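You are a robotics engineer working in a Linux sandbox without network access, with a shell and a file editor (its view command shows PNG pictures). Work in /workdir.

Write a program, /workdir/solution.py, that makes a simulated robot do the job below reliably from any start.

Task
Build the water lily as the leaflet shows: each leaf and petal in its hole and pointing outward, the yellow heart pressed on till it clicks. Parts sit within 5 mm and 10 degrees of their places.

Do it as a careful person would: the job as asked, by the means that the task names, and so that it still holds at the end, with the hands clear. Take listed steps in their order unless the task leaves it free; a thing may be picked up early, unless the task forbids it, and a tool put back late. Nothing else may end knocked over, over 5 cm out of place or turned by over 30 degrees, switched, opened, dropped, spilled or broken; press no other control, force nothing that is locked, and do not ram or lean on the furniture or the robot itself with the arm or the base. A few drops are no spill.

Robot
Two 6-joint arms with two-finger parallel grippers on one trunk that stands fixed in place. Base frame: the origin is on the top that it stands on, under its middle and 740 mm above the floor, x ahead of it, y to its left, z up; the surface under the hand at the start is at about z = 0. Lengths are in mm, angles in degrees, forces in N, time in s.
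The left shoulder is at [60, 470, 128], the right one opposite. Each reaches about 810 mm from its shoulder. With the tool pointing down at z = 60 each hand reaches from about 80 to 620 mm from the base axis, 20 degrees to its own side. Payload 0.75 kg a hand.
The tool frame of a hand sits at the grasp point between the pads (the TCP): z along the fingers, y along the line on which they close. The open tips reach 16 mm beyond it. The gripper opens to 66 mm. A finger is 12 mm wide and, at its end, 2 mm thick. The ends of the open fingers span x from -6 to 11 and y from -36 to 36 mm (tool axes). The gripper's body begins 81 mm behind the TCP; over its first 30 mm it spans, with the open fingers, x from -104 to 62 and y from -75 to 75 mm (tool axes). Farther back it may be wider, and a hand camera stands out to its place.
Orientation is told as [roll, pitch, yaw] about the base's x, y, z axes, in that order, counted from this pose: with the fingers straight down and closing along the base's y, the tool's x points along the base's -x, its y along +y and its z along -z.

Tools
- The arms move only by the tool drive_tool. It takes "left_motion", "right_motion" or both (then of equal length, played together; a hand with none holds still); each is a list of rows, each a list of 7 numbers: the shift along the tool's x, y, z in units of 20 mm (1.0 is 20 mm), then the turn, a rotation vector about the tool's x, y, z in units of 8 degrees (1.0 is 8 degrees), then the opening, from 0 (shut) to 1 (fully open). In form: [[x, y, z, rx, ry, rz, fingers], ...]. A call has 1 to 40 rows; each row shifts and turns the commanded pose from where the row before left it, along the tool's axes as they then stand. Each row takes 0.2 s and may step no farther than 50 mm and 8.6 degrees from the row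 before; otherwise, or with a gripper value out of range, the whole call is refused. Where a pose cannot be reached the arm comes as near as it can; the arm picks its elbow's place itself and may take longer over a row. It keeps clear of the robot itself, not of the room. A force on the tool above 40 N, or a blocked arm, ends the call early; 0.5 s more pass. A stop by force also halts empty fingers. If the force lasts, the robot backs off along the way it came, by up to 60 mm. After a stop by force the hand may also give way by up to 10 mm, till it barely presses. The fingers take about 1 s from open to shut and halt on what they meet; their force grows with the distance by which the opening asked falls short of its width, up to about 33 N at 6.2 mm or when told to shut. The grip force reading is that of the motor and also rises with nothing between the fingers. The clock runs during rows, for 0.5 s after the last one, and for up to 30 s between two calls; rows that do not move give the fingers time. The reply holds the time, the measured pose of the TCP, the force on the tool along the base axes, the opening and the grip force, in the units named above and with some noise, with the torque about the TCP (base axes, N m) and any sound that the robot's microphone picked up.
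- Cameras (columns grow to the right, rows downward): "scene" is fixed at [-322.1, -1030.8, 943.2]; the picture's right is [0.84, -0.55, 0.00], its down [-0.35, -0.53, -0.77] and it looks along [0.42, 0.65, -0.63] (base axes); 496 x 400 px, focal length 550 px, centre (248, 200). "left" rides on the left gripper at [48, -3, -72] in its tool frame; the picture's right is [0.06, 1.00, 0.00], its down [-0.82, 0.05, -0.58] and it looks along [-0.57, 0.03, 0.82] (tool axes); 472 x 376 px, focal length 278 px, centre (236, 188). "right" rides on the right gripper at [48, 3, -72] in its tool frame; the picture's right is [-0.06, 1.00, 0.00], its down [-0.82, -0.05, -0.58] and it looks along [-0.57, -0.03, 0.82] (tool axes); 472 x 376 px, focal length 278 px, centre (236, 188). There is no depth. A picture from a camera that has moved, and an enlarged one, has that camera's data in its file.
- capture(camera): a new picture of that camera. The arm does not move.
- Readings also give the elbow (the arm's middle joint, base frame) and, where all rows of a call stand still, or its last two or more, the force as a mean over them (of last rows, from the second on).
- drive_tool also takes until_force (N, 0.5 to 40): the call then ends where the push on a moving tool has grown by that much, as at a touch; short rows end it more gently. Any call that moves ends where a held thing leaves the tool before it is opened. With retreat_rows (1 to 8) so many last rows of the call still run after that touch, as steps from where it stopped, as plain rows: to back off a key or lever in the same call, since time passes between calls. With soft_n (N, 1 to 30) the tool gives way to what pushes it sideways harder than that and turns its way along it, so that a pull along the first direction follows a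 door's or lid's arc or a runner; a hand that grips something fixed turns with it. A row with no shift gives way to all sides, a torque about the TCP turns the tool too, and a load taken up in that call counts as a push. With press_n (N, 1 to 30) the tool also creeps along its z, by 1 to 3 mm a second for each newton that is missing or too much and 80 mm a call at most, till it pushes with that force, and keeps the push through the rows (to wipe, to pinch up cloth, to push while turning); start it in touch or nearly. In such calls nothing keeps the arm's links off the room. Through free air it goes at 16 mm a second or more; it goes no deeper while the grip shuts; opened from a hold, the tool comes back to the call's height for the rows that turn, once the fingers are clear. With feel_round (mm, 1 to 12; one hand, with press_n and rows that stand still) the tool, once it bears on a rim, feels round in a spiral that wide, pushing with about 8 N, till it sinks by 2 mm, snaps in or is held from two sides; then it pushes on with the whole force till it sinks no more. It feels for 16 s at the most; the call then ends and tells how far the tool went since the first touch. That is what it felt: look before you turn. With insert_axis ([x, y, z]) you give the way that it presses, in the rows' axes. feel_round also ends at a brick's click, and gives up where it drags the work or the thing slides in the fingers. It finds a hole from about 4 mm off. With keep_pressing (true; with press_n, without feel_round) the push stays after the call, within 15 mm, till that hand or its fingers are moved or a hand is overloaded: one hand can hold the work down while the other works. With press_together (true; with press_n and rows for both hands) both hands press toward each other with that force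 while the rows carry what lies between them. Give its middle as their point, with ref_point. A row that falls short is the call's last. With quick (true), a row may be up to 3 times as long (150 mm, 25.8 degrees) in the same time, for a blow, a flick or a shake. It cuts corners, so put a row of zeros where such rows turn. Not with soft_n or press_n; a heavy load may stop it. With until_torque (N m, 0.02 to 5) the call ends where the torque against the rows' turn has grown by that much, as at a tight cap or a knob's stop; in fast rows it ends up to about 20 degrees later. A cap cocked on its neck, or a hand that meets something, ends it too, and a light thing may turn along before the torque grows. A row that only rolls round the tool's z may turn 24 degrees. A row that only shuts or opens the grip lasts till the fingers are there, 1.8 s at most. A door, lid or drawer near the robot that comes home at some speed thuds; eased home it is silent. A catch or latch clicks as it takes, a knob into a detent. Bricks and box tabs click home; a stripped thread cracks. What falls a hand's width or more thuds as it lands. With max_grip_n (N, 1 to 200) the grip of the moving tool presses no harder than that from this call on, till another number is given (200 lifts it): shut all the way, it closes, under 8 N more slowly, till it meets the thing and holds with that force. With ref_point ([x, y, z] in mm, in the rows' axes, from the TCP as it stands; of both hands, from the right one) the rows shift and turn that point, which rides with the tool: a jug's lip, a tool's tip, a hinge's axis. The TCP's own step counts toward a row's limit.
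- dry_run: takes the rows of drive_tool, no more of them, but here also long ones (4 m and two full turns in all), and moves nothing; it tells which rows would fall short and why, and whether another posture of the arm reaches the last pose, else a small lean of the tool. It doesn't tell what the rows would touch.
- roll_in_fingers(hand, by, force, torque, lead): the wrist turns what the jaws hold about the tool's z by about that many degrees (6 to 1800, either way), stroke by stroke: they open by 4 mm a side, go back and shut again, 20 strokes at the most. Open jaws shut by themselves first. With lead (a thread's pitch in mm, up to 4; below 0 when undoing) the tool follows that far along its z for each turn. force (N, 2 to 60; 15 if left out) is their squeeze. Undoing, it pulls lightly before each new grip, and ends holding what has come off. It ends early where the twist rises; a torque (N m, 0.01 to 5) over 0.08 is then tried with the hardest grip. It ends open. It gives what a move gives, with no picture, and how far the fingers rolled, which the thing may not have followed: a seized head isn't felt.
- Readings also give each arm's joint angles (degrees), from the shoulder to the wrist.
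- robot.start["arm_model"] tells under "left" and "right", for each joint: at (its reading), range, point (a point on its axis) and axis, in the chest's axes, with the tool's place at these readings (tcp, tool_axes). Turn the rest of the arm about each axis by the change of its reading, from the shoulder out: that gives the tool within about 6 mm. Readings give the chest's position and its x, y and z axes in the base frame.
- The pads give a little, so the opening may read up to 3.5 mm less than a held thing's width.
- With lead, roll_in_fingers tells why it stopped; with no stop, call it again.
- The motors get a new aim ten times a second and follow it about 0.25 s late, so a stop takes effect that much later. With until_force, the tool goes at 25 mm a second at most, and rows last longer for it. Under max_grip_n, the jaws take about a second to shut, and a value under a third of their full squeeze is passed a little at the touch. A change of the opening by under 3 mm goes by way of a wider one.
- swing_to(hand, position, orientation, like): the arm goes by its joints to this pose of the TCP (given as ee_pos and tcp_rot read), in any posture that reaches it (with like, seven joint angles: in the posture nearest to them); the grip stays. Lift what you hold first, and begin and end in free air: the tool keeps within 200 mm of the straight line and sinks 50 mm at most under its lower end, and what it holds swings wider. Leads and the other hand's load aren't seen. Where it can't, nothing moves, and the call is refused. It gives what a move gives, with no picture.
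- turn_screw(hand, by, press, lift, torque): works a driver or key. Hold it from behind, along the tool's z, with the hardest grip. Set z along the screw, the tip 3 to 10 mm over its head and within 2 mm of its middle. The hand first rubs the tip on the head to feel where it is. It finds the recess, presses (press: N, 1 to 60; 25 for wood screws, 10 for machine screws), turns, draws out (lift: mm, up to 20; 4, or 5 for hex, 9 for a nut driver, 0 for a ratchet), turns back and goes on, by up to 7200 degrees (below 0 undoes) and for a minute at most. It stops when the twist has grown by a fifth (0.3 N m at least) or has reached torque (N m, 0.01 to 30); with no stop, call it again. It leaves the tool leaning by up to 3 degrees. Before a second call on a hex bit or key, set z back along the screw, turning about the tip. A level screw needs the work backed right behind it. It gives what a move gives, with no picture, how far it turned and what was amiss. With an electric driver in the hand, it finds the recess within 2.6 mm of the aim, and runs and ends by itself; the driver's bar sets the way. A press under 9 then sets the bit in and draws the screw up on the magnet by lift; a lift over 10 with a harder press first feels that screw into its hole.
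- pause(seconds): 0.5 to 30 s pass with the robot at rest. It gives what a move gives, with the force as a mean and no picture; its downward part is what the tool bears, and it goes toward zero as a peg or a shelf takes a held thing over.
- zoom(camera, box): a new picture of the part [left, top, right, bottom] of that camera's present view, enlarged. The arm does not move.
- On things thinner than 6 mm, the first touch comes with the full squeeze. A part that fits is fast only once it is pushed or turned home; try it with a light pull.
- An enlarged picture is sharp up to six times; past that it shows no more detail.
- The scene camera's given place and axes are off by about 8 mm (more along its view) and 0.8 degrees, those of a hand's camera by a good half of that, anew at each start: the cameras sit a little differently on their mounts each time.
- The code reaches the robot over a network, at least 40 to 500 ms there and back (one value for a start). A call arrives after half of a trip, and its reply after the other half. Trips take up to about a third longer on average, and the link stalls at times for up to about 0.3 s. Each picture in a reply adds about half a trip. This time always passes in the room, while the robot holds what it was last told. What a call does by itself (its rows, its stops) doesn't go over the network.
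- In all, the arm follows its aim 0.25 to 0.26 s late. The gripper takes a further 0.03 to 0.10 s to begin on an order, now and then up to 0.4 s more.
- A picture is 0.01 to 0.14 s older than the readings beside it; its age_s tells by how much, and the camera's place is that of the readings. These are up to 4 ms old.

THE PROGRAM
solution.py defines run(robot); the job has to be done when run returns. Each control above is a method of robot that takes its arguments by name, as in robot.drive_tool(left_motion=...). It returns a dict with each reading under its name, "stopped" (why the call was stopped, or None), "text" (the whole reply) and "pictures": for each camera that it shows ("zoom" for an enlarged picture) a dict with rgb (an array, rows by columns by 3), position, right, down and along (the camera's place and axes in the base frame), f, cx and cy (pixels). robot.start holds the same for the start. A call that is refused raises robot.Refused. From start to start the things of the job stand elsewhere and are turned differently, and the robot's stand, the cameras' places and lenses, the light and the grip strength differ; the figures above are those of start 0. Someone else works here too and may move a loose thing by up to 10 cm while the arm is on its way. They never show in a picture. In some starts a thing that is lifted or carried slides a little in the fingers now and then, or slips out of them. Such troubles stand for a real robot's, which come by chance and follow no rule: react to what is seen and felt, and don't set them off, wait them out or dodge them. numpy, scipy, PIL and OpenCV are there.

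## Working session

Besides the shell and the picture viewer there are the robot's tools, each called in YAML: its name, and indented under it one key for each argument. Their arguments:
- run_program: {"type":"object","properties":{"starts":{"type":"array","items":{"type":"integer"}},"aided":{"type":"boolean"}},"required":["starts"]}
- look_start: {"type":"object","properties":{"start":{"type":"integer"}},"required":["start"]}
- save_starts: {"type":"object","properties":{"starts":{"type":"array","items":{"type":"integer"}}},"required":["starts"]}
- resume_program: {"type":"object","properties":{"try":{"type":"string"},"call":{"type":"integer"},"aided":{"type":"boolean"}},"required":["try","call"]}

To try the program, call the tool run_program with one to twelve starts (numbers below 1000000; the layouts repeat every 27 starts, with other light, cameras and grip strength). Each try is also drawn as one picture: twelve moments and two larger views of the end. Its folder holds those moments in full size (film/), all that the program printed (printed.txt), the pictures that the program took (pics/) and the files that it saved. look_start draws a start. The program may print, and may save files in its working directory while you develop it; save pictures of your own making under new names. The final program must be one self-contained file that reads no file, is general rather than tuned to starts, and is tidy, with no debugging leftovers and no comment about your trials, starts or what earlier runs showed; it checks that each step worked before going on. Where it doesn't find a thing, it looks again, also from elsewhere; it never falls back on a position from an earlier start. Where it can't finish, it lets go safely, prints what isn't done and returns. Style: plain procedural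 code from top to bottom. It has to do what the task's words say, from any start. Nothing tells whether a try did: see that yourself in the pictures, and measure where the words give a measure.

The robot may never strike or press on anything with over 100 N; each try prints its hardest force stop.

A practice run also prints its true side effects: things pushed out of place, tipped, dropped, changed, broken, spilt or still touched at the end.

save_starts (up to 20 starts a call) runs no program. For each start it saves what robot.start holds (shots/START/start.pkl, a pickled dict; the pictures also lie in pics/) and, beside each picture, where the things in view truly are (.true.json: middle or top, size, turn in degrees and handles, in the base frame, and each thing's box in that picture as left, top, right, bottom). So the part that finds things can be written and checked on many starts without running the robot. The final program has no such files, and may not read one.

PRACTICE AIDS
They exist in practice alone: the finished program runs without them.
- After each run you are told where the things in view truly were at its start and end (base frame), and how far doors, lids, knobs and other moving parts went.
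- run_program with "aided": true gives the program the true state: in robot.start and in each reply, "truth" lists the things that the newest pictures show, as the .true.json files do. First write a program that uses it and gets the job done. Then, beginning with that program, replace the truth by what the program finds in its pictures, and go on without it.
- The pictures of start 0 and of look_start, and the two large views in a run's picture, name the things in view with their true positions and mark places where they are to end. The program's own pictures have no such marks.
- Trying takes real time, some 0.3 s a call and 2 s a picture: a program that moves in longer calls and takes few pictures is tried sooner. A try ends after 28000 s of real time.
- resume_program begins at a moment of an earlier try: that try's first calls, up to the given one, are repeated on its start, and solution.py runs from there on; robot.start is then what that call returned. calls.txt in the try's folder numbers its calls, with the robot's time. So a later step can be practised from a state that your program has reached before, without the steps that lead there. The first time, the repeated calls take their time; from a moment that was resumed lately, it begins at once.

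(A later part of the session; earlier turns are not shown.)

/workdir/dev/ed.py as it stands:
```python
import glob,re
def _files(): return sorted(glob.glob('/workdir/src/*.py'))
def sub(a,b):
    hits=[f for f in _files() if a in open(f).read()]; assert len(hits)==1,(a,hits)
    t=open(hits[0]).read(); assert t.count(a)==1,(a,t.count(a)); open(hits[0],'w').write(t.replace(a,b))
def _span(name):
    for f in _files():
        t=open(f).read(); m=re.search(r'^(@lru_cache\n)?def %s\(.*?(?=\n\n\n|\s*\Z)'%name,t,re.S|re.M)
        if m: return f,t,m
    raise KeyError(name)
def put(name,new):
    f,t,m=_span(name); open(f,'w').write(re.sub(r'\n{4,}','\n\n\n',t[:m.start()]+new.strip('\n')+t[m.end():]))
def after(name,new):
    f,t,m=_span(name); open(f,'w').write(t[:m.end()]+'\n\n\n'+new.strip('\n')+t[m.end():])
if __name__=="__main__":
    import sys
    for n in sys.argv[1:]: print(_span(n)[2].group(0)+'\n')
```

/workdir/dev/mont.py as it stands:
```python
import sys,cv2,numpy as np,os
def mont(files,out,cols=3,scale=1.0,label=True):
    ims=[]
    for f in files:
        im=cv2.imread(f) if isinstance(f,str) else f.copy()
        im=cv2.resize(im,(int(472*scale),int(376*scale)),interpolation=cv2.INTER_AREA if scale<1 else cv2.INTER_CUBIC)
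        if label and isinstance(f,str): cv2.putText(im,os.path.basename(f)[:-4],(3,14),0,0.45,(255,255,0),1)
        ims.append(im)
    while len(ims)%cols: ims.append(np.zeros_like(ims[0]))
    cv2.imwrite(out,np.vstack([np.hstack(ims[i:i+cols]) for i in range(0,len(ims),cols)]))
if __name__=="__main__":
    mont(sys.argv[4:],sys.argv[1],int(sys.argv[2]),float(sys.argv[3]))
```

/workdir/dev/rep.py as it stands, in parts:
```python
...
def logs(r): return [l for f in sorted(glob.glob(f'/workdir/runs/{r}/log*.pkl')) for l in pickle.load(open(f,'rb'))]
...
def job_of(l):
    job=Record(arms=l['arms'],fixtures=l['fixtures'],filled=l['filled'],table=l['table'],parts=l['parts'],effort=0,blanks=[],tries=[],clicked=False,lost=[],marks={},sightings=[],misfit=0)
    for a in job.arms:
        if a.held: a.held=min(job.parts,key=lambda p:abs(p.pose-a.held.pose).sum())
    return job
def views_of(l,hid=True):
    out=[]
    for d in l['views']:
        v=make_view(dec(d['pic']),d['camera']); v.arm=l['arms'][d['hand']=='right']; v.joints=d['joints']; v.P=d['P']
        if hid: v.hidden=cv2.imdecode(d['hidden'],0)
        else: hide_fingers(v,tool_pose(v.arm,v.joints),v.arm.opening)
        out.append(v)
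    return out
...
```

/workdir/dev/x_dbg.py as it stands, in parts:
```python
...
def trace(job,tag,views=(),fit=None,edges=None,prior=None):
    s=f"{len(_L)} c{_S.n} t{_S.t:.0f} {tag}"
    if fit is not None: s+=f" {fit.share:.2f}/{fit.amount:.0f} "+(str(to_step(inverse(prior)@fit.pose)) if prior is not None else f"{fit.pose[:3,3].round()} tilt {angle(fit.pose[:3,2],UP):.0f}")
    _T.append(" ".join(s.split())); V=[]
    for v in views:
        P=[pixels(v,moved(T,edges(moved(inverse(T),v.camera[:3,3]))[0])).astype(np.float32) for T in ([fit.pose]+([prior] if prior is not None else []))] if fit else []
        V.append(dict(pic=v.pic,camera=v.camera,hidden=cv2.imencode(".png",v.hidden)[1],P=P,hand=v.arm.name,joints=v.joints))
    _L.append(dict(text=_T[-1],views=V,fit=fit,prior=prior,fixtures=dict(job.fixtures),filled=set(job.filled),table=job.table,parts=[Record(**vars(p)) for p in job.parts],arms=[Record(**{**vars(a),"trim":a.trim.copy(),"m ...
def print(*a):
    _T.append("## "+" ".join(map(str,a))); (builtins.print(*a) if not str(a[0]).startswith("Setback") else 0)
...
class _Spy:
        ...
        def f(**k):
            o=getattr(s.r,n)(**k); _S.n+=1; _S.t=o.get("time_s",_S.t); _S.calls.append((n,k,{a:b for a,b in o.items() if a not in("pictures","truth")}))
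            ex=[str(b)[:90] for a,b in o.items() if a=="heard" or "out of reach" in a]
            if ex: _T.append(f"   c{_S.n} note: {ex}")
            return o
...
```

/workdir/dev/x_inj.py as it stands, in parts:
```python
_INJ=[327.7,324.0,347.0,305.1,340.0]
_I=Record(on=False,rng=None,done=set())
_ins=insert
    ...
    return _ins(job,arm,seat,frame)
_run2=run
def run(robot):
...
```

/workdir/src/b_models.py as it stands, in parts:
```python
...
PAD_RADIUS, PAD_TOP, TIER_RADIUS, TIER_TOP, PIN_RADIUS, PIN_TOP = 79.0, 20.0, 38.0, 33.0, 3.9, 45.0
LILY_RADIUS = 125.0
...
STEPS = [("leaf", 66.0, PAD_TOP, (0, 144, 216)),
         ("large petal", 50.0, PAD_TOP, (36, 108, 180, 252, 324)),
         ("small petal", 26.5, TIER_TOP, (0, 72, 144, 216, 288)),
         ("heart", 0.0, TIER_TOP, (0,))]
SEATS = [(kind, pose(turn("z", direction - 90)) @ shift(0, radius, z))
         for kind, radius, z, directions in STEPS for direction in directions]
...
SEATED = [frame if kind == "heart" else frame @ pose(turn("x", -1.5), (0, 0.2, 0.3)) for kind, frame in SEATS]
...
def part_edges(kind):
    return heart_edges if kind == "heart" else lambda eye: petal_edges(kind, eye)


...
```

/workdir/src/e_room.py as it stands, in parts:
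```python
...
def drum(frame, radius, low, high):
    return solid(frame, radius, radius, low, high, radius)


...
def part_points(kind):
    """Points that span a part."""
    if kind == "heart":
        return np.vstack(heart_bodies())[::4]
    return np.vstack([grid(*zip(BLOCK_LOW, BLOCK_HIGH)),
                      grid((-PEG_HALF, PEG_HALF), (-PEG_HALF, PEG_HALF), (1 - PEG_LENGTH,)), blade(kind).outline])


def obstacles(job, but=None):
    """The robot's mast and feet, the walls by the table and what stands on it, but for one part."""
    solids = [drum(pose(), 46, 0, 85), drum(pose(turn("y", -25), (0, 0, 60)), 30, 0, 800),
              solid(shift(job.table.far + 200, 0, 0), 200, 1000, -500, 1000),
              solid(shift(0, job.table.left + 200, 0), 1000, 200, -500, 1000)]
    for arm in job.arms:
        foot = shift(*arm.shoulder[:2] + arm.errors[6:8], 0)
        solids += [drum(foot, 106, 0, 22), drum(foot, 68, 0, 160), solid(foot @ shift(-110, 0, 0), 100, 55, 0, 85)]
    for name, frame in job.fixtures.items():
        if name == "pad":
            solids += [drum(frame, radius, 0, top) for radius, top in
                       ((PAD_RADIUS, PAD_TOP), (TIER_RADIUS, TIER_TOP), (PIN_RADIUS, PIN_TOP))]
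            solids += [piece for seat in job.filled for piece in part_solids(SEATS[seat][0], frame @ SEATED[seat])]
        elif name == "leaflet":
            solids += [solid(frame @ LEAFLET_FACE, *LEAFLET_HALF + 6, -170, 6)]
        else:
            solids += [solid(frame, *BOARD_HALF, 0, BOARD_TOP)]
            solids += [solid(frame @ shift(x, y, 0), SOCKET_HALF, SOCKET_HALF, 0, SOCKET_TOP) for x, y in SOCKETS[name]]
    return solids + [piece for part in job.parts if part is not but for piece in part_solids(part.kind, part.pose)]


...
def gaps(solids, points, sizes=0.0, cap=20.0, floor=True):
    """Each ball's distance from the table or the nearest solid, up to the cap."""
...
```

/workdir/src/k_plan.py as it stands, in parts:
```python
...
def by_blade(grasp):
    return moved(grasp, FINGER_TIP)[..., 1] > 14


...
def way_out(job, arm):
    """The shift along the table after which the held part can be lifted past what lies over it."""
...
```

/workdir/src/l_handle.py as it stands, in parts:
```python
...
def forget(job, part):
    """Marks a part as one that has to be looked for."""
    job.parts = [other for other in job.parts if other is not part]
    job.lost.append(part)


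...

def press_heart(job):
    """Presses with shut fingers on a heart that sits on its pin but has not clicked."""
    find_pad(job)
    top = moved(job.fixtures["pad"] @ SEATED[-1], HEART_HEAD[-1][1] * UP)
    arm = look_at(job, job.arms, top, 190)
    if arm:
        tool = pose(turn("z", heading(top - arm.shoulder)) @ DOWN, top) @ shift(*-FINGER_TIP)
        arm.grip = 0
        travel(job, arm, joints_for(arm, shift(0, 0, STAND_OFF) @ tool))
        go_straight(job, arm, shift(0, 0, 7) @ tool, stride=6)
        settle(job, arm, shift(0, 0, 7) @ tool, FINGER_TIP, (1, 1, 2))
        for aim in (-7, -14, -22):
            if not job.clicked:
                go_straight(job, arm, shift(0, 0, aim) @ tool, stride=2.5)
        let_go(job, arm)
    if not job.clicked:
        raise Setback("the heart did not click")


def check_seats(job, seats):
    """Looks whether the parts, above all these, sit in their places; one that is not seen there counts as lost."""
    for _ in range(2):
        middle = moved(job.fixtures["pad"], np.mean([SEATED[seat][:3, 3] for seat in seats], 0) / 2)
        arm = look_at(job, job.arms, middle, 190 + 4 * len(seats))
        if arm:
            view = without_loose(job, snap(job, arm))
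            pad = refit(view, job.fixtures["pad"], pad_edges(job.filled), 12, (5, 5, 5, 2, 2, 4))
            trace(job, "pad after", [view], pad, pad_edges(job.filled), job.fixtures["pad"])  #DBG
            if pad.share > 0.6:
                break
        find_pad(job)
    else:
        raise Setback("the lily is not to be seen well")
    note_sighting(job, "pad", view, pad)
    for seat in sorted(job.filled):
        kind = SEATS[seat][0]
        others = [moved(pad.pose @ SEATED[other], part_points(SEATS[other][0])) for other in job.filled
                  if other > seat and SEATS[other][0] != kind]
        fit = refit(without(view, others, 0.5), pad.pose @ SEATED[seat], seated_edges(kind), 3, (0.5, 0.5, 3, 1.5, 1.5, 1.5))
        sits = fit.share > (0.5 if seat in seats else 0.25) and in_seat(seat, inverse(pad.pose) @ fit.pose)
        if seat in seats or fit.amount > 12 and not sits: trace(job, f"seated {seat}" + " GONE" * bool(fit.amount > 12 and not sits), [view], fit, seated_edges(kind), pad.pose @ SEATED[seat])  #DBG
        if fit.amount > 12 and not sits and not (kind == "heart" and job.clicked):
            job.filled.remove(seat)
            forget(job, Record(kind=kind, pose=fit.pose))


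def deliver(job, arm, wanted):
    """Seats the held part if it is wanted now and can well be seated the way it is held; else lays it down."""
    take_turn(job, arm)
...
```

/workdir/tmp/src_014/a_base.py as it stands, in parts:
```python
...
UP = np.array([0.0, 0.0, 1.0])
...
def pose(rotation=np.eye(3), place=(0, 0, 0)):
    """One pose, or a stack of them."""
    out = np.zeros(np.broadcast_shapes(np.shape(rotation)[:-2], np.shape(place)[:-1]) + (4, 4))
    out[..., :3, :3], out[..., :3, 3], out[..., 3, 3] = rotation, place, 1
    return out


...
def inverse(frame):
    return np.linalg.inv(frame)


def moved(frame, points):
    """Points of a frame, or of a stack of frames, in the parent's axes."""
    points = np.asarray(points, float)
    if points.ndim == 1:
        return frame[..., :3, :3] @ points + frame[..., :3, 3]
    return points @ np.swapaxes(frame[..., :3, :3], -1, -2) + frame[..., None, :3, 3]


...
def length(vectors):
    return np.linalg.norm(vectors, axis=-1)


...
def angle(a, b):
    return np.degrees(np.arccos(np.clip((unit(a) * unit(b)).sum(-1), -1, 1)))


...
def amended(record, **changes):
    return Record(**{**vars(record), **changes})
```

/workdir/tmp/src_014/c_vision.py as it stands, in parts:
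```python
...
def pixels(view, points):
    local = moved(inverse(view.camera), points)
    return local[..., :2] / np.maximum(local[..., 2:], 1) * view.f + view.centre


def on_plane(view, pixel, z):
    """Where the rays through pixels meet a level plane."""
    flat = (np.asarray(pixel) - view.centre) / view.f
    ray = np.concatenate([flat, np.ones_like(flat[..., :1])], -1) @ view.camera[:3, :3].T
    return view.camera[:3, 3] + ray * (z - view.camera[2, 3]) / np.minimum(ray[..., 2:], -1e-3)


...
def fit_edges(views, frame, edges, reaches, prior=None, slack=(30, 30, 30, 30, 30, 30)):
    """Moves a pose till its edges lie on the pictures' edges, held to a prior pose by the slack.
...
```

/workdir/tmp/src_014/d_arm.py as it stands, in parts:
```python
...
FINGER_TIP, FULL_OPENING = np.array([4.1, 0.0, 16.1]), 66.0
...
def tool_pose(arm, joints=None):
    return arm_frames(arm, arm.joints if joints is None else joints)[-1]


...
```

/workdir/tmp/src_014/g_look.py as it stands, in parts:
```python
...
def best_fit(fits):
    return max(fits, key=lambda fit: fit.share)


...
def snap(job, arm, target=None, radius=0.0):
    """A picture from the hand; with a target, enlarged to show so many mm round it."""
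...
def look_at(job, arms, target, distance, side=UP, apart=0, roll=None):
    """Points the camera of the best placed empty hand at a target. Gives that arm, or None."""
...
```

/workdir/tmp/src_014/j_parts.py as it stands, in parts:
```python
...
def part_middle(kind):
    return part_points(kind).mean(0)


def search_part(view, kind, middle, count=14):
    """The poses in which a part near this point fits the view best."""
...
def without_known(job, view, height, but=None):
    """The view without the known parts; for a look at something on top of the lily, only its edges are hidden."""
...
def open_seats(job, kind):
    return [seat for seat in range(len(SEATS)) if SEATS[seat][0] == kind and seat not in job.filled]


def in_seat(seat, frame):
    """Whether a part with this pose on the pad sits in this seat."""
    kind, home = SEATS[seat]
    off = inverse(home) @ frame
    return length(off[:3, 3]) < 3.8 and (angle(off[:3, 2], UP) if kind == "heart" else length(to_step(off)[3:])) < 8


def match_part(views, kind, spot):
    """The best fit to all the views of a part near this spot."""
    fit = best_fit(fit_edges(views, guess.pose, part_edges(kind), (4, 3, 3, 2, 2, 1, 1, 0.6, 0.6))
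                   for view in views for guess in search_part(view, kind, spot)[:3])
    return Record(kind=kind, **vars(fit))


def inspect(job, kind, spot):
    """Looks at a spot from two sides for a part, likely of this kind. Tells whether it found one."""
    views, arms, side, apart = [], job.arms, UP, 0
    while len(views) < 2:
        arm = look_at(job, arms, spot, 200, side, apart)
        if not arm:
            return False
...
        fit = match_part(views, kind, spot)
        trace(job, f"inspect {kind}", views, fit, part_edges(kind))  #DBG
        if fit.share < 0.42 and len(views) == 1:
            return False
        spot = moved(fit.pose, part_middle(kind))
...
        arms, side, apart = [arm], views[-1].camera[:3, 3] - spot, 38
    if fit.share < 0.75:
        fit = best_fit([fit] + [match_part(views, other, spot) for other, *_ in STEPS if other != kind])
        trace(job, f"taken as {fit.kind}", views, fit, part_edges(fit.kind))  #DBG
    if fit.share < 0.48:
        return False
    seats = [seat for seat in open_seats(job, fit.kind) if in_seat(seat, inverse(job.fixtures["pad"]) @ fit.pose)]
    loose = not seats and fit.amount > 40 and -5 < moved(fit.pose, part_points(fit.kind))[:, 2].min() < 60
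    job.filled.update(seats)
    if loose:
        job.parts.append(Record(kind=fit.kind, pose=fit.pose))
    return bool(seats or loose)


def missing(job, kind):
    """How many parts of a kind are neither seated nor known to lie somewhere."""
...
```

View /workdir/tmp/m.png

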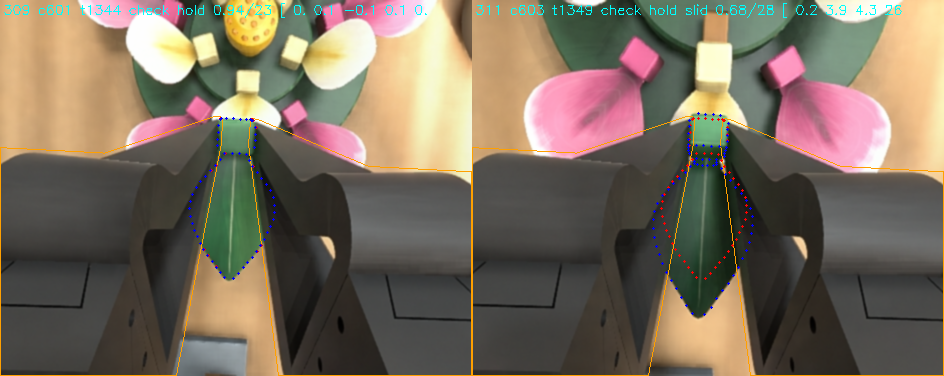

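```bash
cd /workdir/dev; cat > e8.py <<'E'
from ed import *
sub('''            job.filled.remove(seat)
            forget(job, Record(kind=kind, pose=fit.pose))
''','''            job.filled.remove(seat)
            forget(job, Record(kind=kind, pose=fit.pose))
        elif covers_a_hole(job, seat):
            job.filled.remove(seat)
            job.parts.append(Record(kind=kind, pose=fit.pose))
''')
after('press_heart','''
def covers_a_hole(job, seat):
    """Whether the part in this seat hangs over an empty hole, so that it has to come off again."""
    points = moved(SEATED[seat], part_points(SEATS[seat][0]))[:, :2]
    return any(length(points - SEATED[other][:2, 3]).min() < 9 for other in range(seat) if other not in job.filled)
''')
E
python e8.py; python - <<'E'
from common import *
for gone in range(13): print(gone,[s for s in range(14) if s!=gone and covers_a_hole(Record(filled=set(range(14))-{gone}),s)],end='; ')
t=open('x_inj.py').read()
t=t[:t.index('_run2=run')].replace("_INJ=[327.7,324.0,347.0,305.1,340.0]\n","")+'''_pc=pick_costs
def pick_costs(job,arm,part,places,holds):
    c=_pc(job,arm,part,places,holds); n=len(job.filled)
    if _I.force and not job.tries and len(places)==1:
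        if n in (0,3,6,8,10): c=c+70*~by_blade(holds)
        if n in (1,4,5): c=c+70*(abs(holds[:,1,1])<0.7)
    return c
_run2=run
def run(robot):
    x=robot.start["left_ee_pos"]; at=lambda L:any(abs(x[0]-a)+abs(x[1]-b)<1 for a,b in L)
    _I.on=at([(324.0,139.5),(340.0,94.2)]) and abs(robot.start["right_ee_pos"][0]-299)>1; _I.force=at([(327.7,130.5),(347.0,61.5)])
    _I.rng=np.random.default_rng(int(x[1]*10)%10000+7); _I.when={int(_I.rng.integers(4,8)),int(_I.rng.integers(8,13)),13}
    _run2(robot)
'''
open('x_inj.py','w').write(t)
E
cat > t7.py <<'E'
from rep import *
np.set_printoptions(precision=0,suppress=True,linewidth=200)
for r in sys.argv[1:]:
    out=[]; t0=time.time(); n=0
    for l in logs(r):
        if 'grasp miss' in l['text']:
            job=job_of(l); arm=min(job.arms,key=lambda a:tool_pose(a)[2,3]); T=tool_pose(arm)
            arm.held=min(job.parts,key=lambda p:length(p.pose[:3,3]-moved(T,FINGER_TIP))); arm.grasp=inverse(T)@arm.held.pose; arm.opening-=9; n+=1
            w=way_out(job,arm)
            if w.any(): out.append((l['text'].split()[0],arm.held.kind[:3],w))
    print(r,n,*out)
E
python t7.py 014_start2 013_start0 013_start10 013_start9 & python t7.py 013_start15 013_start16 014_start20 013_start7; wait; grep -h -A12 "short press" ../runs/014_start{1,7,16}/trace.txt | grep -v "seated [0-9] \|seated 1[012]" | cut -c1-90 | head -30; grep -h -B3 snap ../runs/014_start{1,7,16}/trace.txt | cut -c1-90
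```

```text
0 [8]; 1 [10]; 2 [11]; 3 []; 4 []; 5 []; 6 []; 7 []; 8 []; 9 []; 10 []; 11 []; 12 []; 013_start15 20 ('179', 'lar', array([15.,  0.,  3.]))
013_start16 18
014_start20 18
013_start7 15
014_start2 23 ('95', 'lar', array([26., 15.,  3.]))
013_start0 21
013_start10 23 ('179', 'lar', array([13.,  7.,  3.]))
013_start9 21 ('187', 'lar', array([ 8., 13.,  3.]))
## Setback: injected short press.
359 c770 t1876 inspect heart 0.56/49 [360. 95. 44.] tilt 163
360 c772 t1881 inspect heart 0.42/67 [360. 114. 46.] tilt 129
361 c772 t1881 taken as heart 0.42/67 [360. 114. 46.] tilt 129
362 c779 t1903 survey 3
363 c781 t1906 inspect heart 0.54/49 [351. 108. 45.] tilt 163
364 c783 t1910 inspect heart 0.53/59 [358. 103. 34.] tilt 97
365 c783 t1910 taken as heart 0.53/59 [358. 103. 34.] tilt 97
366 c783 t1910 PICK heart left [358. 103. 34.] tilt 97 cost 40.9 lean 92 z
367 c783 t1910 DRAG [-22. 12. 0.]
368 c787 t1931 check part 0.29/38 [-1. 0.3 2.4 -0.8 0.3 -0. ]
## Setback: a heart is not seen where it was.
369 c791 t1936 inspect heart 0.51/55 [355. 109. -2.] tilt 19
--
## Setback: injected short press.
352 c768 t1843 inspect heart 0.59/50 [322. 45. 41.] tilt 162
353 c770 t1847 inspect heart 0.49/59 [328. 40. 35.] tilt 97
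354 c770 t1847 taken as heart 0.49/59 [328. 40. 35.] tilt 97
355 c770 t1847 PICK heart left [328. 40. 35.] tilt 97 cost 52.6 lean 97 y
356 c770 t1847 DRAG [-13. -22. 0.]
357 c774 t1867 check part 0.25/30 [ 0.2 -0.2 -0.2 0.3 0.1 -0. ]
## Setback: a heart is not seen where it was.
358 c778 t1872 inspect heart 0.56/50 [331. 33. -3.] tilt 16
359 c780 t1877 inspect heart 0.40/94 [329. 52. -1.] tilt 28
360 c780 t1877 taken as small petal 0.40/70 [309. 44. -13.] tilt 13
361 c785 t1900 survey 2
362 c787 t1904 inspect heart 0.40/53 [316. 30. 18.] tilt 159
--
## Setback: injected short press.
340 c742 t1818 inspect heart 0.51/49 [169. 101. 26.] tilt 163
408 c860 t2139 check pad 0.73/56 [-0.2 -0.1 0.2 -0.1 0. -0. ]
409 c866 t2149 peg at [-0.2 0.6 13.9]
410 c867 t2151 peg at [ 0.2 -0.6 8.8]
   c868 note: ['snap']
--
435 c885 t2187 check pad 0.77/56 [ 0.1 0.1 -0.1 0.1 -0.2 0.1]
436 c886 t2190 peg at [-0. 0. 15.2]
437 c887 t2192 peg at [-0.4 0.2 7.4]
   c888 note: ['snap']
--
472 c961 t2431 check pad 0.78/60 [-0.2 -0.2 -0.2 -0. 0.1 0. ]
473 c963 t2435 peg at [ 0.2 -0.2 14.3]
474 c964 t2437 peg at [-0. -0.8 8.1]
   c965 note: ['snap']
```

```bash
cd /workdir/dev; python rep.py 014_start1 360 364 014_start7 353 014_start3 602
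```

```text
(no output)
```

View /workdir/tmp/m.png

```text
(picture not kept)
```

```bash
cd /workdir/dev; cat > e9.py <<'E'
from ed import *
put('match_part','''
def match_part(job, views, kinds, spot):
    """The best fit to all the views of a part near this spot; by the lily it may lie at any height."""
    fits = []
    for z in (15, 38, 60) if length(spot[:2] - job.fixtures["pad"][:2, 3]) < LILY_RADIUS else spot[2:]:
        clear, middle = [without_known(job, view, z) for view in views], on_plane(views[0], pixels(views[0], spot), z)
        fits += [amended(fit_edges(clear, guess.pose, part_edges(kind), (4, 3, 3, 2, 2, 1, 1, 0.6, 0.6)), kind=kind)
                 for kind in kinds for view in clear for guess in search_part(view, kind, middle)[:3]]
    return max(fits, key=lambda fit: fit.share * fit.amount / (fit.amount + 12 * len(views)))
''')
sub('''        views.append(without_known(job, snap(job, arm, spot, 70), spot[2]))
        fit = match_part(views, kind, spot)
''','''        views.append(snap(job, arm, spot, 70))
        fit = match_part(job, views, [kind], spot)
''')
sub('''        fit = best_fit([fit] + [match_part(views, other, spot) for other, *_ in STEPS if other != kind])
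''','''        fit = match_part(job, views, [other for other, *_ in STEPS], spot)
''')
sub('''        spot = moved(fit.pose, part_middle(kind))
        spot = on_plane(views[-1], pixels(views[-1], spot), np.clip(spot[2], 10, 65))
        arms, side, apart = [arm], views[-1].camera[:3, 3] - spot, 38
''','''        XXX
''')
put('inspect','''
def inspect(job, kind, spot):
    """Looks at a spot from two sides for a part, likely of this kind. Tells whether it found one."""
    arm = look_at(job, job.arms, spot, 200)
    if not arm:
        return False
    views = [snap(job, arm, spot, 70)]
    fit = match_part(job, views, [kind], spot)
    trace(job, f"inspect {kind}", views, fit, part_edges(kind))  #DBG
    spot = moved(fit.pose, part_middle(kind))
    spot = on_plane(views[0], pixels(views[0], spot), np.clip(spot[2], 10, 65))
    if fit.share < 0.42 or not look_at(job, [arm], spot, 200, views[0].camera[:3, 3] - spot, 38):
        return False
    views.append(snap(job, arm, spot, 70))
    fit = match_part(job, views, [kind], spot)
    trace(job, f"inspect {kind}", views, fit, part_edges(kind))  #DBG
    if fit.share < 0.75:
        fit = match_part(job, views, [other for other, *_ in STEPS], spot)
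        trace(job, f"taken as {fit.kind}", views, fit, part_edges(fit.kind))  #DBG
    if fit.share < 0.48:
        return False
    seats = [seat for seat in open_seats(job, fit.kind) if in_seat(seat, inverse(job.fixtures["pad"]) @ fit.pose)]
    height = gaps(pad_solids(job.fixtures["pad"]), moved(fit.pose, part_points(fit.kind)), cap=99).min()
    loose = not seats and fit.amount > 40 and -5 < height < 45
    job.filled.update(seats)
    if loose:
        job.parts.append(Record(kind=fit.kind, pose=fit.pose))
    return bool(seats or loose)
''')
sub('''            solids += [drum(frame, radius, 0, top) for radius, top in
                       ((PAD_RADIUS, PAD_TOP), (TIER_RADIUS, TIER_TOP), (PIN_RADIUS, PIN_TOP))]
''','''            solids += pad_solids(frame)
''')
after('part_points','''
def pad_solids(frame):
    return [drum(frame, PAD_RADIUS, 0, PAD_TOP), drum(frame, TIER_RADIUS, 0, TIER_TOP), drum(frame, PIN_RADIUS, 0, PIN_TOP)]
''')
E
python e9.py; cat > t7.py <<'E'
from rep import *
np.set_printoptions(precision=0,suppress=True,linewidth=200)
for r in sys.argv[1:]:
    n=0
    for l in logs(r):
        if ' inspect ' in l['text'] and len(l['views'])==2:
            w=l['text'].split(); kind=w[4] if w[4] in('leaf','heart') else w[4]+' petal'; job=job_of(l); V=views_of(l,False)
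            spot=moved(prev.pose,part_middle(kind)); spot=on_plane(V[0],pixels(V[0],spot),np.clip(spot[2],10,65))
            if length(spot[:2]-job.fixtures['pad'][:2,3])<125 and n<9:
                n+=1; f=match_part(job,V[:1],[kind],spot); s1=f.share; spot=moved(f.pose,part_middle(kind)); f=match_part(job,V,[kind],spot)
                print(r[9:],w[0],' '.join(w[4:]),'->',f'{s1:.2f} {f.share:.2f}/{f.amount:.0f}',f.pose[:3,3],round(angle(f.pose[:3,2],UP)),flush=True)
        prev=l['fit']
E
python t7.py 014_start1 014_start16 > ../tmp/a.txt & python t7.py 014_start7 014_start3 > ../tmp/b.txt; wait; cat ../tmp/a.txt ../tmp/b.txt
```

```text
1 150 large petal 0.35/59 [439. 73. 1.] tilt 79 -> 0.53 0.27/151 [467. 124.  54.] 131
1 174 large petal 0.73/173 [476. 171. 16.] tilt 165 -> 0.82 0.73/173 [476. 171.  16.] 165
1 310 small petal 0.86/132 [340. 174. 27.] tilt 79 -> 0.89 0.86/132 [340. 174.  27.] 79
1 342 heart 0.42/52 [344. 124. 36.] tilt 143 -> 0.95 0.95/91 [357. 106.  42.] 43
1 346 heart 0.85/65 [357. 106. 43.] tilt 44 -> 0.88 0.82/99 [357. 106.  43.] 43
1 360 heart 0.42/67 [360. 114. 46.] tilt 129 -> 0.99 0.96/87 [357. 103.  34.] 0
1 364 heart 0.53/59 [358. 103. 34.] tilt 97 -> 0.99 0.96/80 [357. 103.  34.] 0
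1 370 heart 0.41/99 [368. 113. -5.] tilt 30 -> 0.99 0.96/75 [357. 103.  35.] 0
1 374 heart 0.37/89 [349. 101. 43.] tilt 160 -> 0.99 0.97/80 [357. 103.  35.] 1
16 222 small petal 0.27/95 [171. 118. -16.] tilt 64 -> 0.39 0.29/102 [158.  66. -13.] 50
16 312 heart 0.56/22 [202. 79. 30.] tilt 163 -> 0.99 0.73/45 [200.  78.  84.] 176
16 317 heart 0.39/32 [194. 65. 25.] tilt 160 -> 0.98 0.83/64 [199.  78.  34.] 1
16 320 heart 0.31/59 [135. 84. 62.] tilt 99 -> 0.67 0.88/23 [63. 80. 12.] 55
16 323 heart 0.46/46 [196. 72. 63.] tilt 147 -> 0.93 0.89/35 [199.  78.  34.] 0
16 326 heart 0.49/43 [203. 60. 45.] tilt 46 -> 0.98 0.80/56 [198.  78.  34.] 1
16 341 heart 0.38/71 [187. 110. 34.] tilt 135 -> 0.66 0.59/82 [182. 103.  86.] 173
16 345 heart 0.36/97 [170. 102. 28.] tilt 153 -> 0.71 0.78/88 [187.  88.  40.] 44
16 348 heart 0.36/82 [181. 113. 20.] tilt 157 -> 0.55 0.83/89 [188.  88.  40.] 43
7 264 small petal 0.85/75 [309. -24. 30.] tilt 71 -> 0.87 0.86/65 [309. -24.  30.] 71
7 271 small petal 0.79/55 [309. -31. 39.] tilt 98 -> 0.80 0.80/55 [308. -31.  39.] 98
7 276 small petal 0.91/69 [317. -46. 33.] tilt 89 -> 0.85 0.91/69 [317. -46.  33.] 89
7 285 small petal 0.90/49 [314. -44. 30.] tilt 84 -> 0.96 0.90/49 [314. -44.  30.] 84
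7 290 small petal 0.81/69 [315. -45. 31.] tilt 84 -> 0.92 0.82/69 [315. -45.  31.] 84
7 322 heart 0.44/63 [320. 38. 29.] tilt 12 -> 0.89 0.55/62 [324.  34.  81.] 169
7 326 heart 0.36/76 [315. 25. 7.] tilt 27 -> 0.68 0.51/65 [305.  29.  79.] 148
7 329 heart 0.41/68 [319. 39. 41.] tilt 155 -> 0.75 0.72/82 [338.  23.  40.] 54
7 332 heart 0.37/69 [316. 33. 15.] tilt 8 -> 0.70 0.48/72 [320.  27.  80.] 166
3 274 small petal 0.30/58 [481. 19. -3.] tilt 18 -> 0.53 0.74/114 [475.  10.  31.] 64
3 347 small petal 0.46/70 [371. 7. 31.] tilt 140 -> 0.55 0.51/74 [371.   7.  20.] 46
3 354 small petal 0.35/48 [467. -7. 6.] tilt 93 -> 0.43 0.35/85 [377.   9.  38.] 94
3 360 small petal 0.30/45 [470. 9. 23.] tilt 115 -> 0.35 0.39/73 [468.  12.  20.] 110
3 372 small petal 0.86/48 [476. 9. 31.] tilt 64 -> 0.72 0.65/91 [476.   9.  31.] 65
3 421 small petal 0.46/53 [464. 40. 15.] tilt 56 -> 0.81 0.60/30 [477.  78.   4.] 26
3 426 small petal 0.45/40 [430. 42. 32.] tilt 15 -> 0.96 0.76/64 [432.  45.  34.] 0
3 429 small petal 0.59/34 [331. 40. -3.] tilt 56 -> 0.75 0.47/58 [377.  40.  52.] 19
3 435 small petal 0.68/29 [445. 16. 48.] tilt 172 -> 0.89 0.75/60 [445.  16.  33.] 0
```

```bash
cd /workdir; ls; wc -l src/*; cat dev/build.py; cat dev/x_inj.py; cat dev/x_dbg.py
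```

```text
dev
pics
runs
shots
solution.py
src
start0
tmp
   96 src/a_base.py
  225 src/b_models.py
  156 src/c_vision.py
  106 src/d_arm.py
  129 src/e_room.py
  133 src/f_motion.py
   87 src/g_look.py
   96 src/h_calib.py
  137 src/i_survey.py
  147 src/j_parts.py
  190 src/k_plan.py
  230 src/l_handle.py
   96 src/z_run.py
 1828 total
import glob,sys,re
t="".join(open(f).read().rstrip("\n")+"\n\n\n" for f in sorted(glob.glob('/workdir/src/[a-z]_*.py')))
t=re.sub(r'#(BLADES|END)\n','',t)
if len(sys.argv)<2: t="".join(l for l in t.splitlines(True) if '#DBG' not in l)
for f in sys.argv[1:]: t+=open(f).read()+"\n"
open('/workdir/solution.py','w').write(t.rstrip("\n")+"\n")
_I=Record(on=False,rng=None,done=set())
_ins=insert
def insert(job,arm,seat,frame):
    kind=arm.held.kind; n=len(job.filled)
    if _I.on and n not in _I.done and (n in _I.when):
        _I.done.add(n); off=_I.rng.uniform(-25,25,2)
        travel(job, arm, reared(arm, joints_for(arm, shift(*off, 30) @ job.fixtures["pad"] @ frame @ inverse(arm.grasp))))
        trace(job,f"INJECT drop {kind}"); set_grip(job,arm,40); raise Setback("injected drop")
    if _I.on and kind=="heart" and "h" not in _I.done:
        _I.done.add("h"); global go_straight; gs=go_straight; z0=(job.fixtures["pad"] @ frame @ inverse(arm.grasp))[2,3]
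        def short(job,arm,tool,stride):
            if tool[2,3]<z0+4: raise Setback("injected short press")
            gs(job,arm,tool,stride)
        go_straight=short
        try: return _ins(job,arm,seat,frame)
        except Setback:
            go_straight=gs; let_go(job,arm); raise
        finally: go_straight=gs
    return _ins(job,arm,seat,frame)
_pc=pick_costs
def pick_costs(job,arm,part,places,holds):
    c=_pc(job,arm,part,places,holds); n=len(job.filled)
    if _I.force and not job.tries and len(places)==1:
        if n in (0,3,6,8,10): c=c+70*~by_blade(holds)
        if n in (1,4,5): c=c+70*(abs(holds[:,1,1])<0.7)
    return c
_run2=run
def run(robot):
    x=robot.start["left_ee_pos"]; at=lambda L:any(abs(x[0]-a)+abs(x[1]-b)<1 for a,b in L)
    _I.on=at([(324.0,139.5),(340.0,94.2)]) and abs(robot.start["right_ee_pos"][0]-299)>1; _I.force=at([(327.7,130.5),(347.0,61.5)])
    _I.rng=np.random.default_rng(int(x[1]*10)%10000+7); _I.when={int(_I.rng.integers(4,8)),int(_I.rng.integers(8,13)),13}
    _run2(robot)
import pickle,time,builtins,traceback
_L=[]; _T=[]; _S=Record(t=0,n=0,t0=time.time(),c0=time.process_time(),calls=[])
np.set_printoptions(precision=1,suppress=True,linewidth=200)
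def trace(job,tag,views=(),fit=None,edges=None,prior=None):
    s=f"{len(_L)} c{_S.n} t{_S.t:.0f} {tag}"
    if fit is not None: s+=f" {fit.share:.2f}/{fit.amount:.0f} "+(str(to_step(inverse(prior)@fit.pose)) if prior is not None else f"{fit.pose[:3,3].round()} tilt {angle(fit.pose[:3,2],UP):.0f}")
    _T.append(" ".join(s.split())); V=[]
    for v in views:
        P=[pixels(v,moved(T,edges(moved(inverse(T),v.camera[:3,3]))[0])).astype(np.float32) for T in ([fit.pose]+([prior] if prior is not None else []))] if fit else []
        V.append(dict(pic=v.pic,camera=v.camera,hidden=cv2.imencode(".png",v.hidden)[1],P=P,hand=v.arm.name,joints=v.joints))
    _L.append(dict(text=_T[-1],views=V,fit=fit,prior=prior,fixtures=dict(job.fixtures),filled=set(job.filled),table=job.table,parts=[Record(**vars(p)) for p in job.parts],arms=[Record(**{**vars(a),"trim":a.trim.copy(),"mishaps":list(a.mishaps),"held":a.held and Record(**vars(a.held))}) for a in job.arms],misfit=job.misfit))
def print(*a):
    _T.append("## "+" ".join(map(str,a))); (builtins.print(*a) if not str(a[0]).startswith("Setback") else 0)
_hv=hand_view
def hand_view(arm,picture):
    v=_hv(arm,picture); v.pic=dict(picture,rgb=cv2.imencode(".png",picture["rgb"])[1]); return v
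_sv=survey
def survey(job,*a,**k):
    V=_sv(job,*a,**k); trace(job,f"survey {len(V)}",V); return V
class _Spy:
    def __init__(s,r): s.r=r; s.start=r.start; s.Refused=r.Refused
    def __getattr__(s,n):
        def f(**k):
            o=getattr(s.r,n)(**k); _S.n+=1; _S.t=o.get("time_s",_S.t); _S.calls.append((n,k,{a:b for a,b in o.items() if a not in("pictures","truth")}))
            ex=[str(b)[:90] for a,b in o.items() if a=="heard" or "out of reach" in a]
            if ex: _T.append(f"   c{_S.n} note: {ex}")
            return o
        return f
_run=run
def run(robot):
    try: _run(_Spy(robot))
    except Exception: _T.append(traceback.format_exc()); raise
    finally:
        _T.append(f"real {time.time()-_S.t0:.0f} cpu {time.process_time()-_S.c0:.0f} sim {_S.t:.0f} calls {_S.n}")
        open("trace.txt","w").write("\n".join(_T)+"\n"); pickle.dump(_S.calls,open("replies.pkl","wb"))
        for i in range(0,len(_L),40): pickle.dump(_L[i:i+40],open(f"log{i//40:02d}.pkl","wb"))
```

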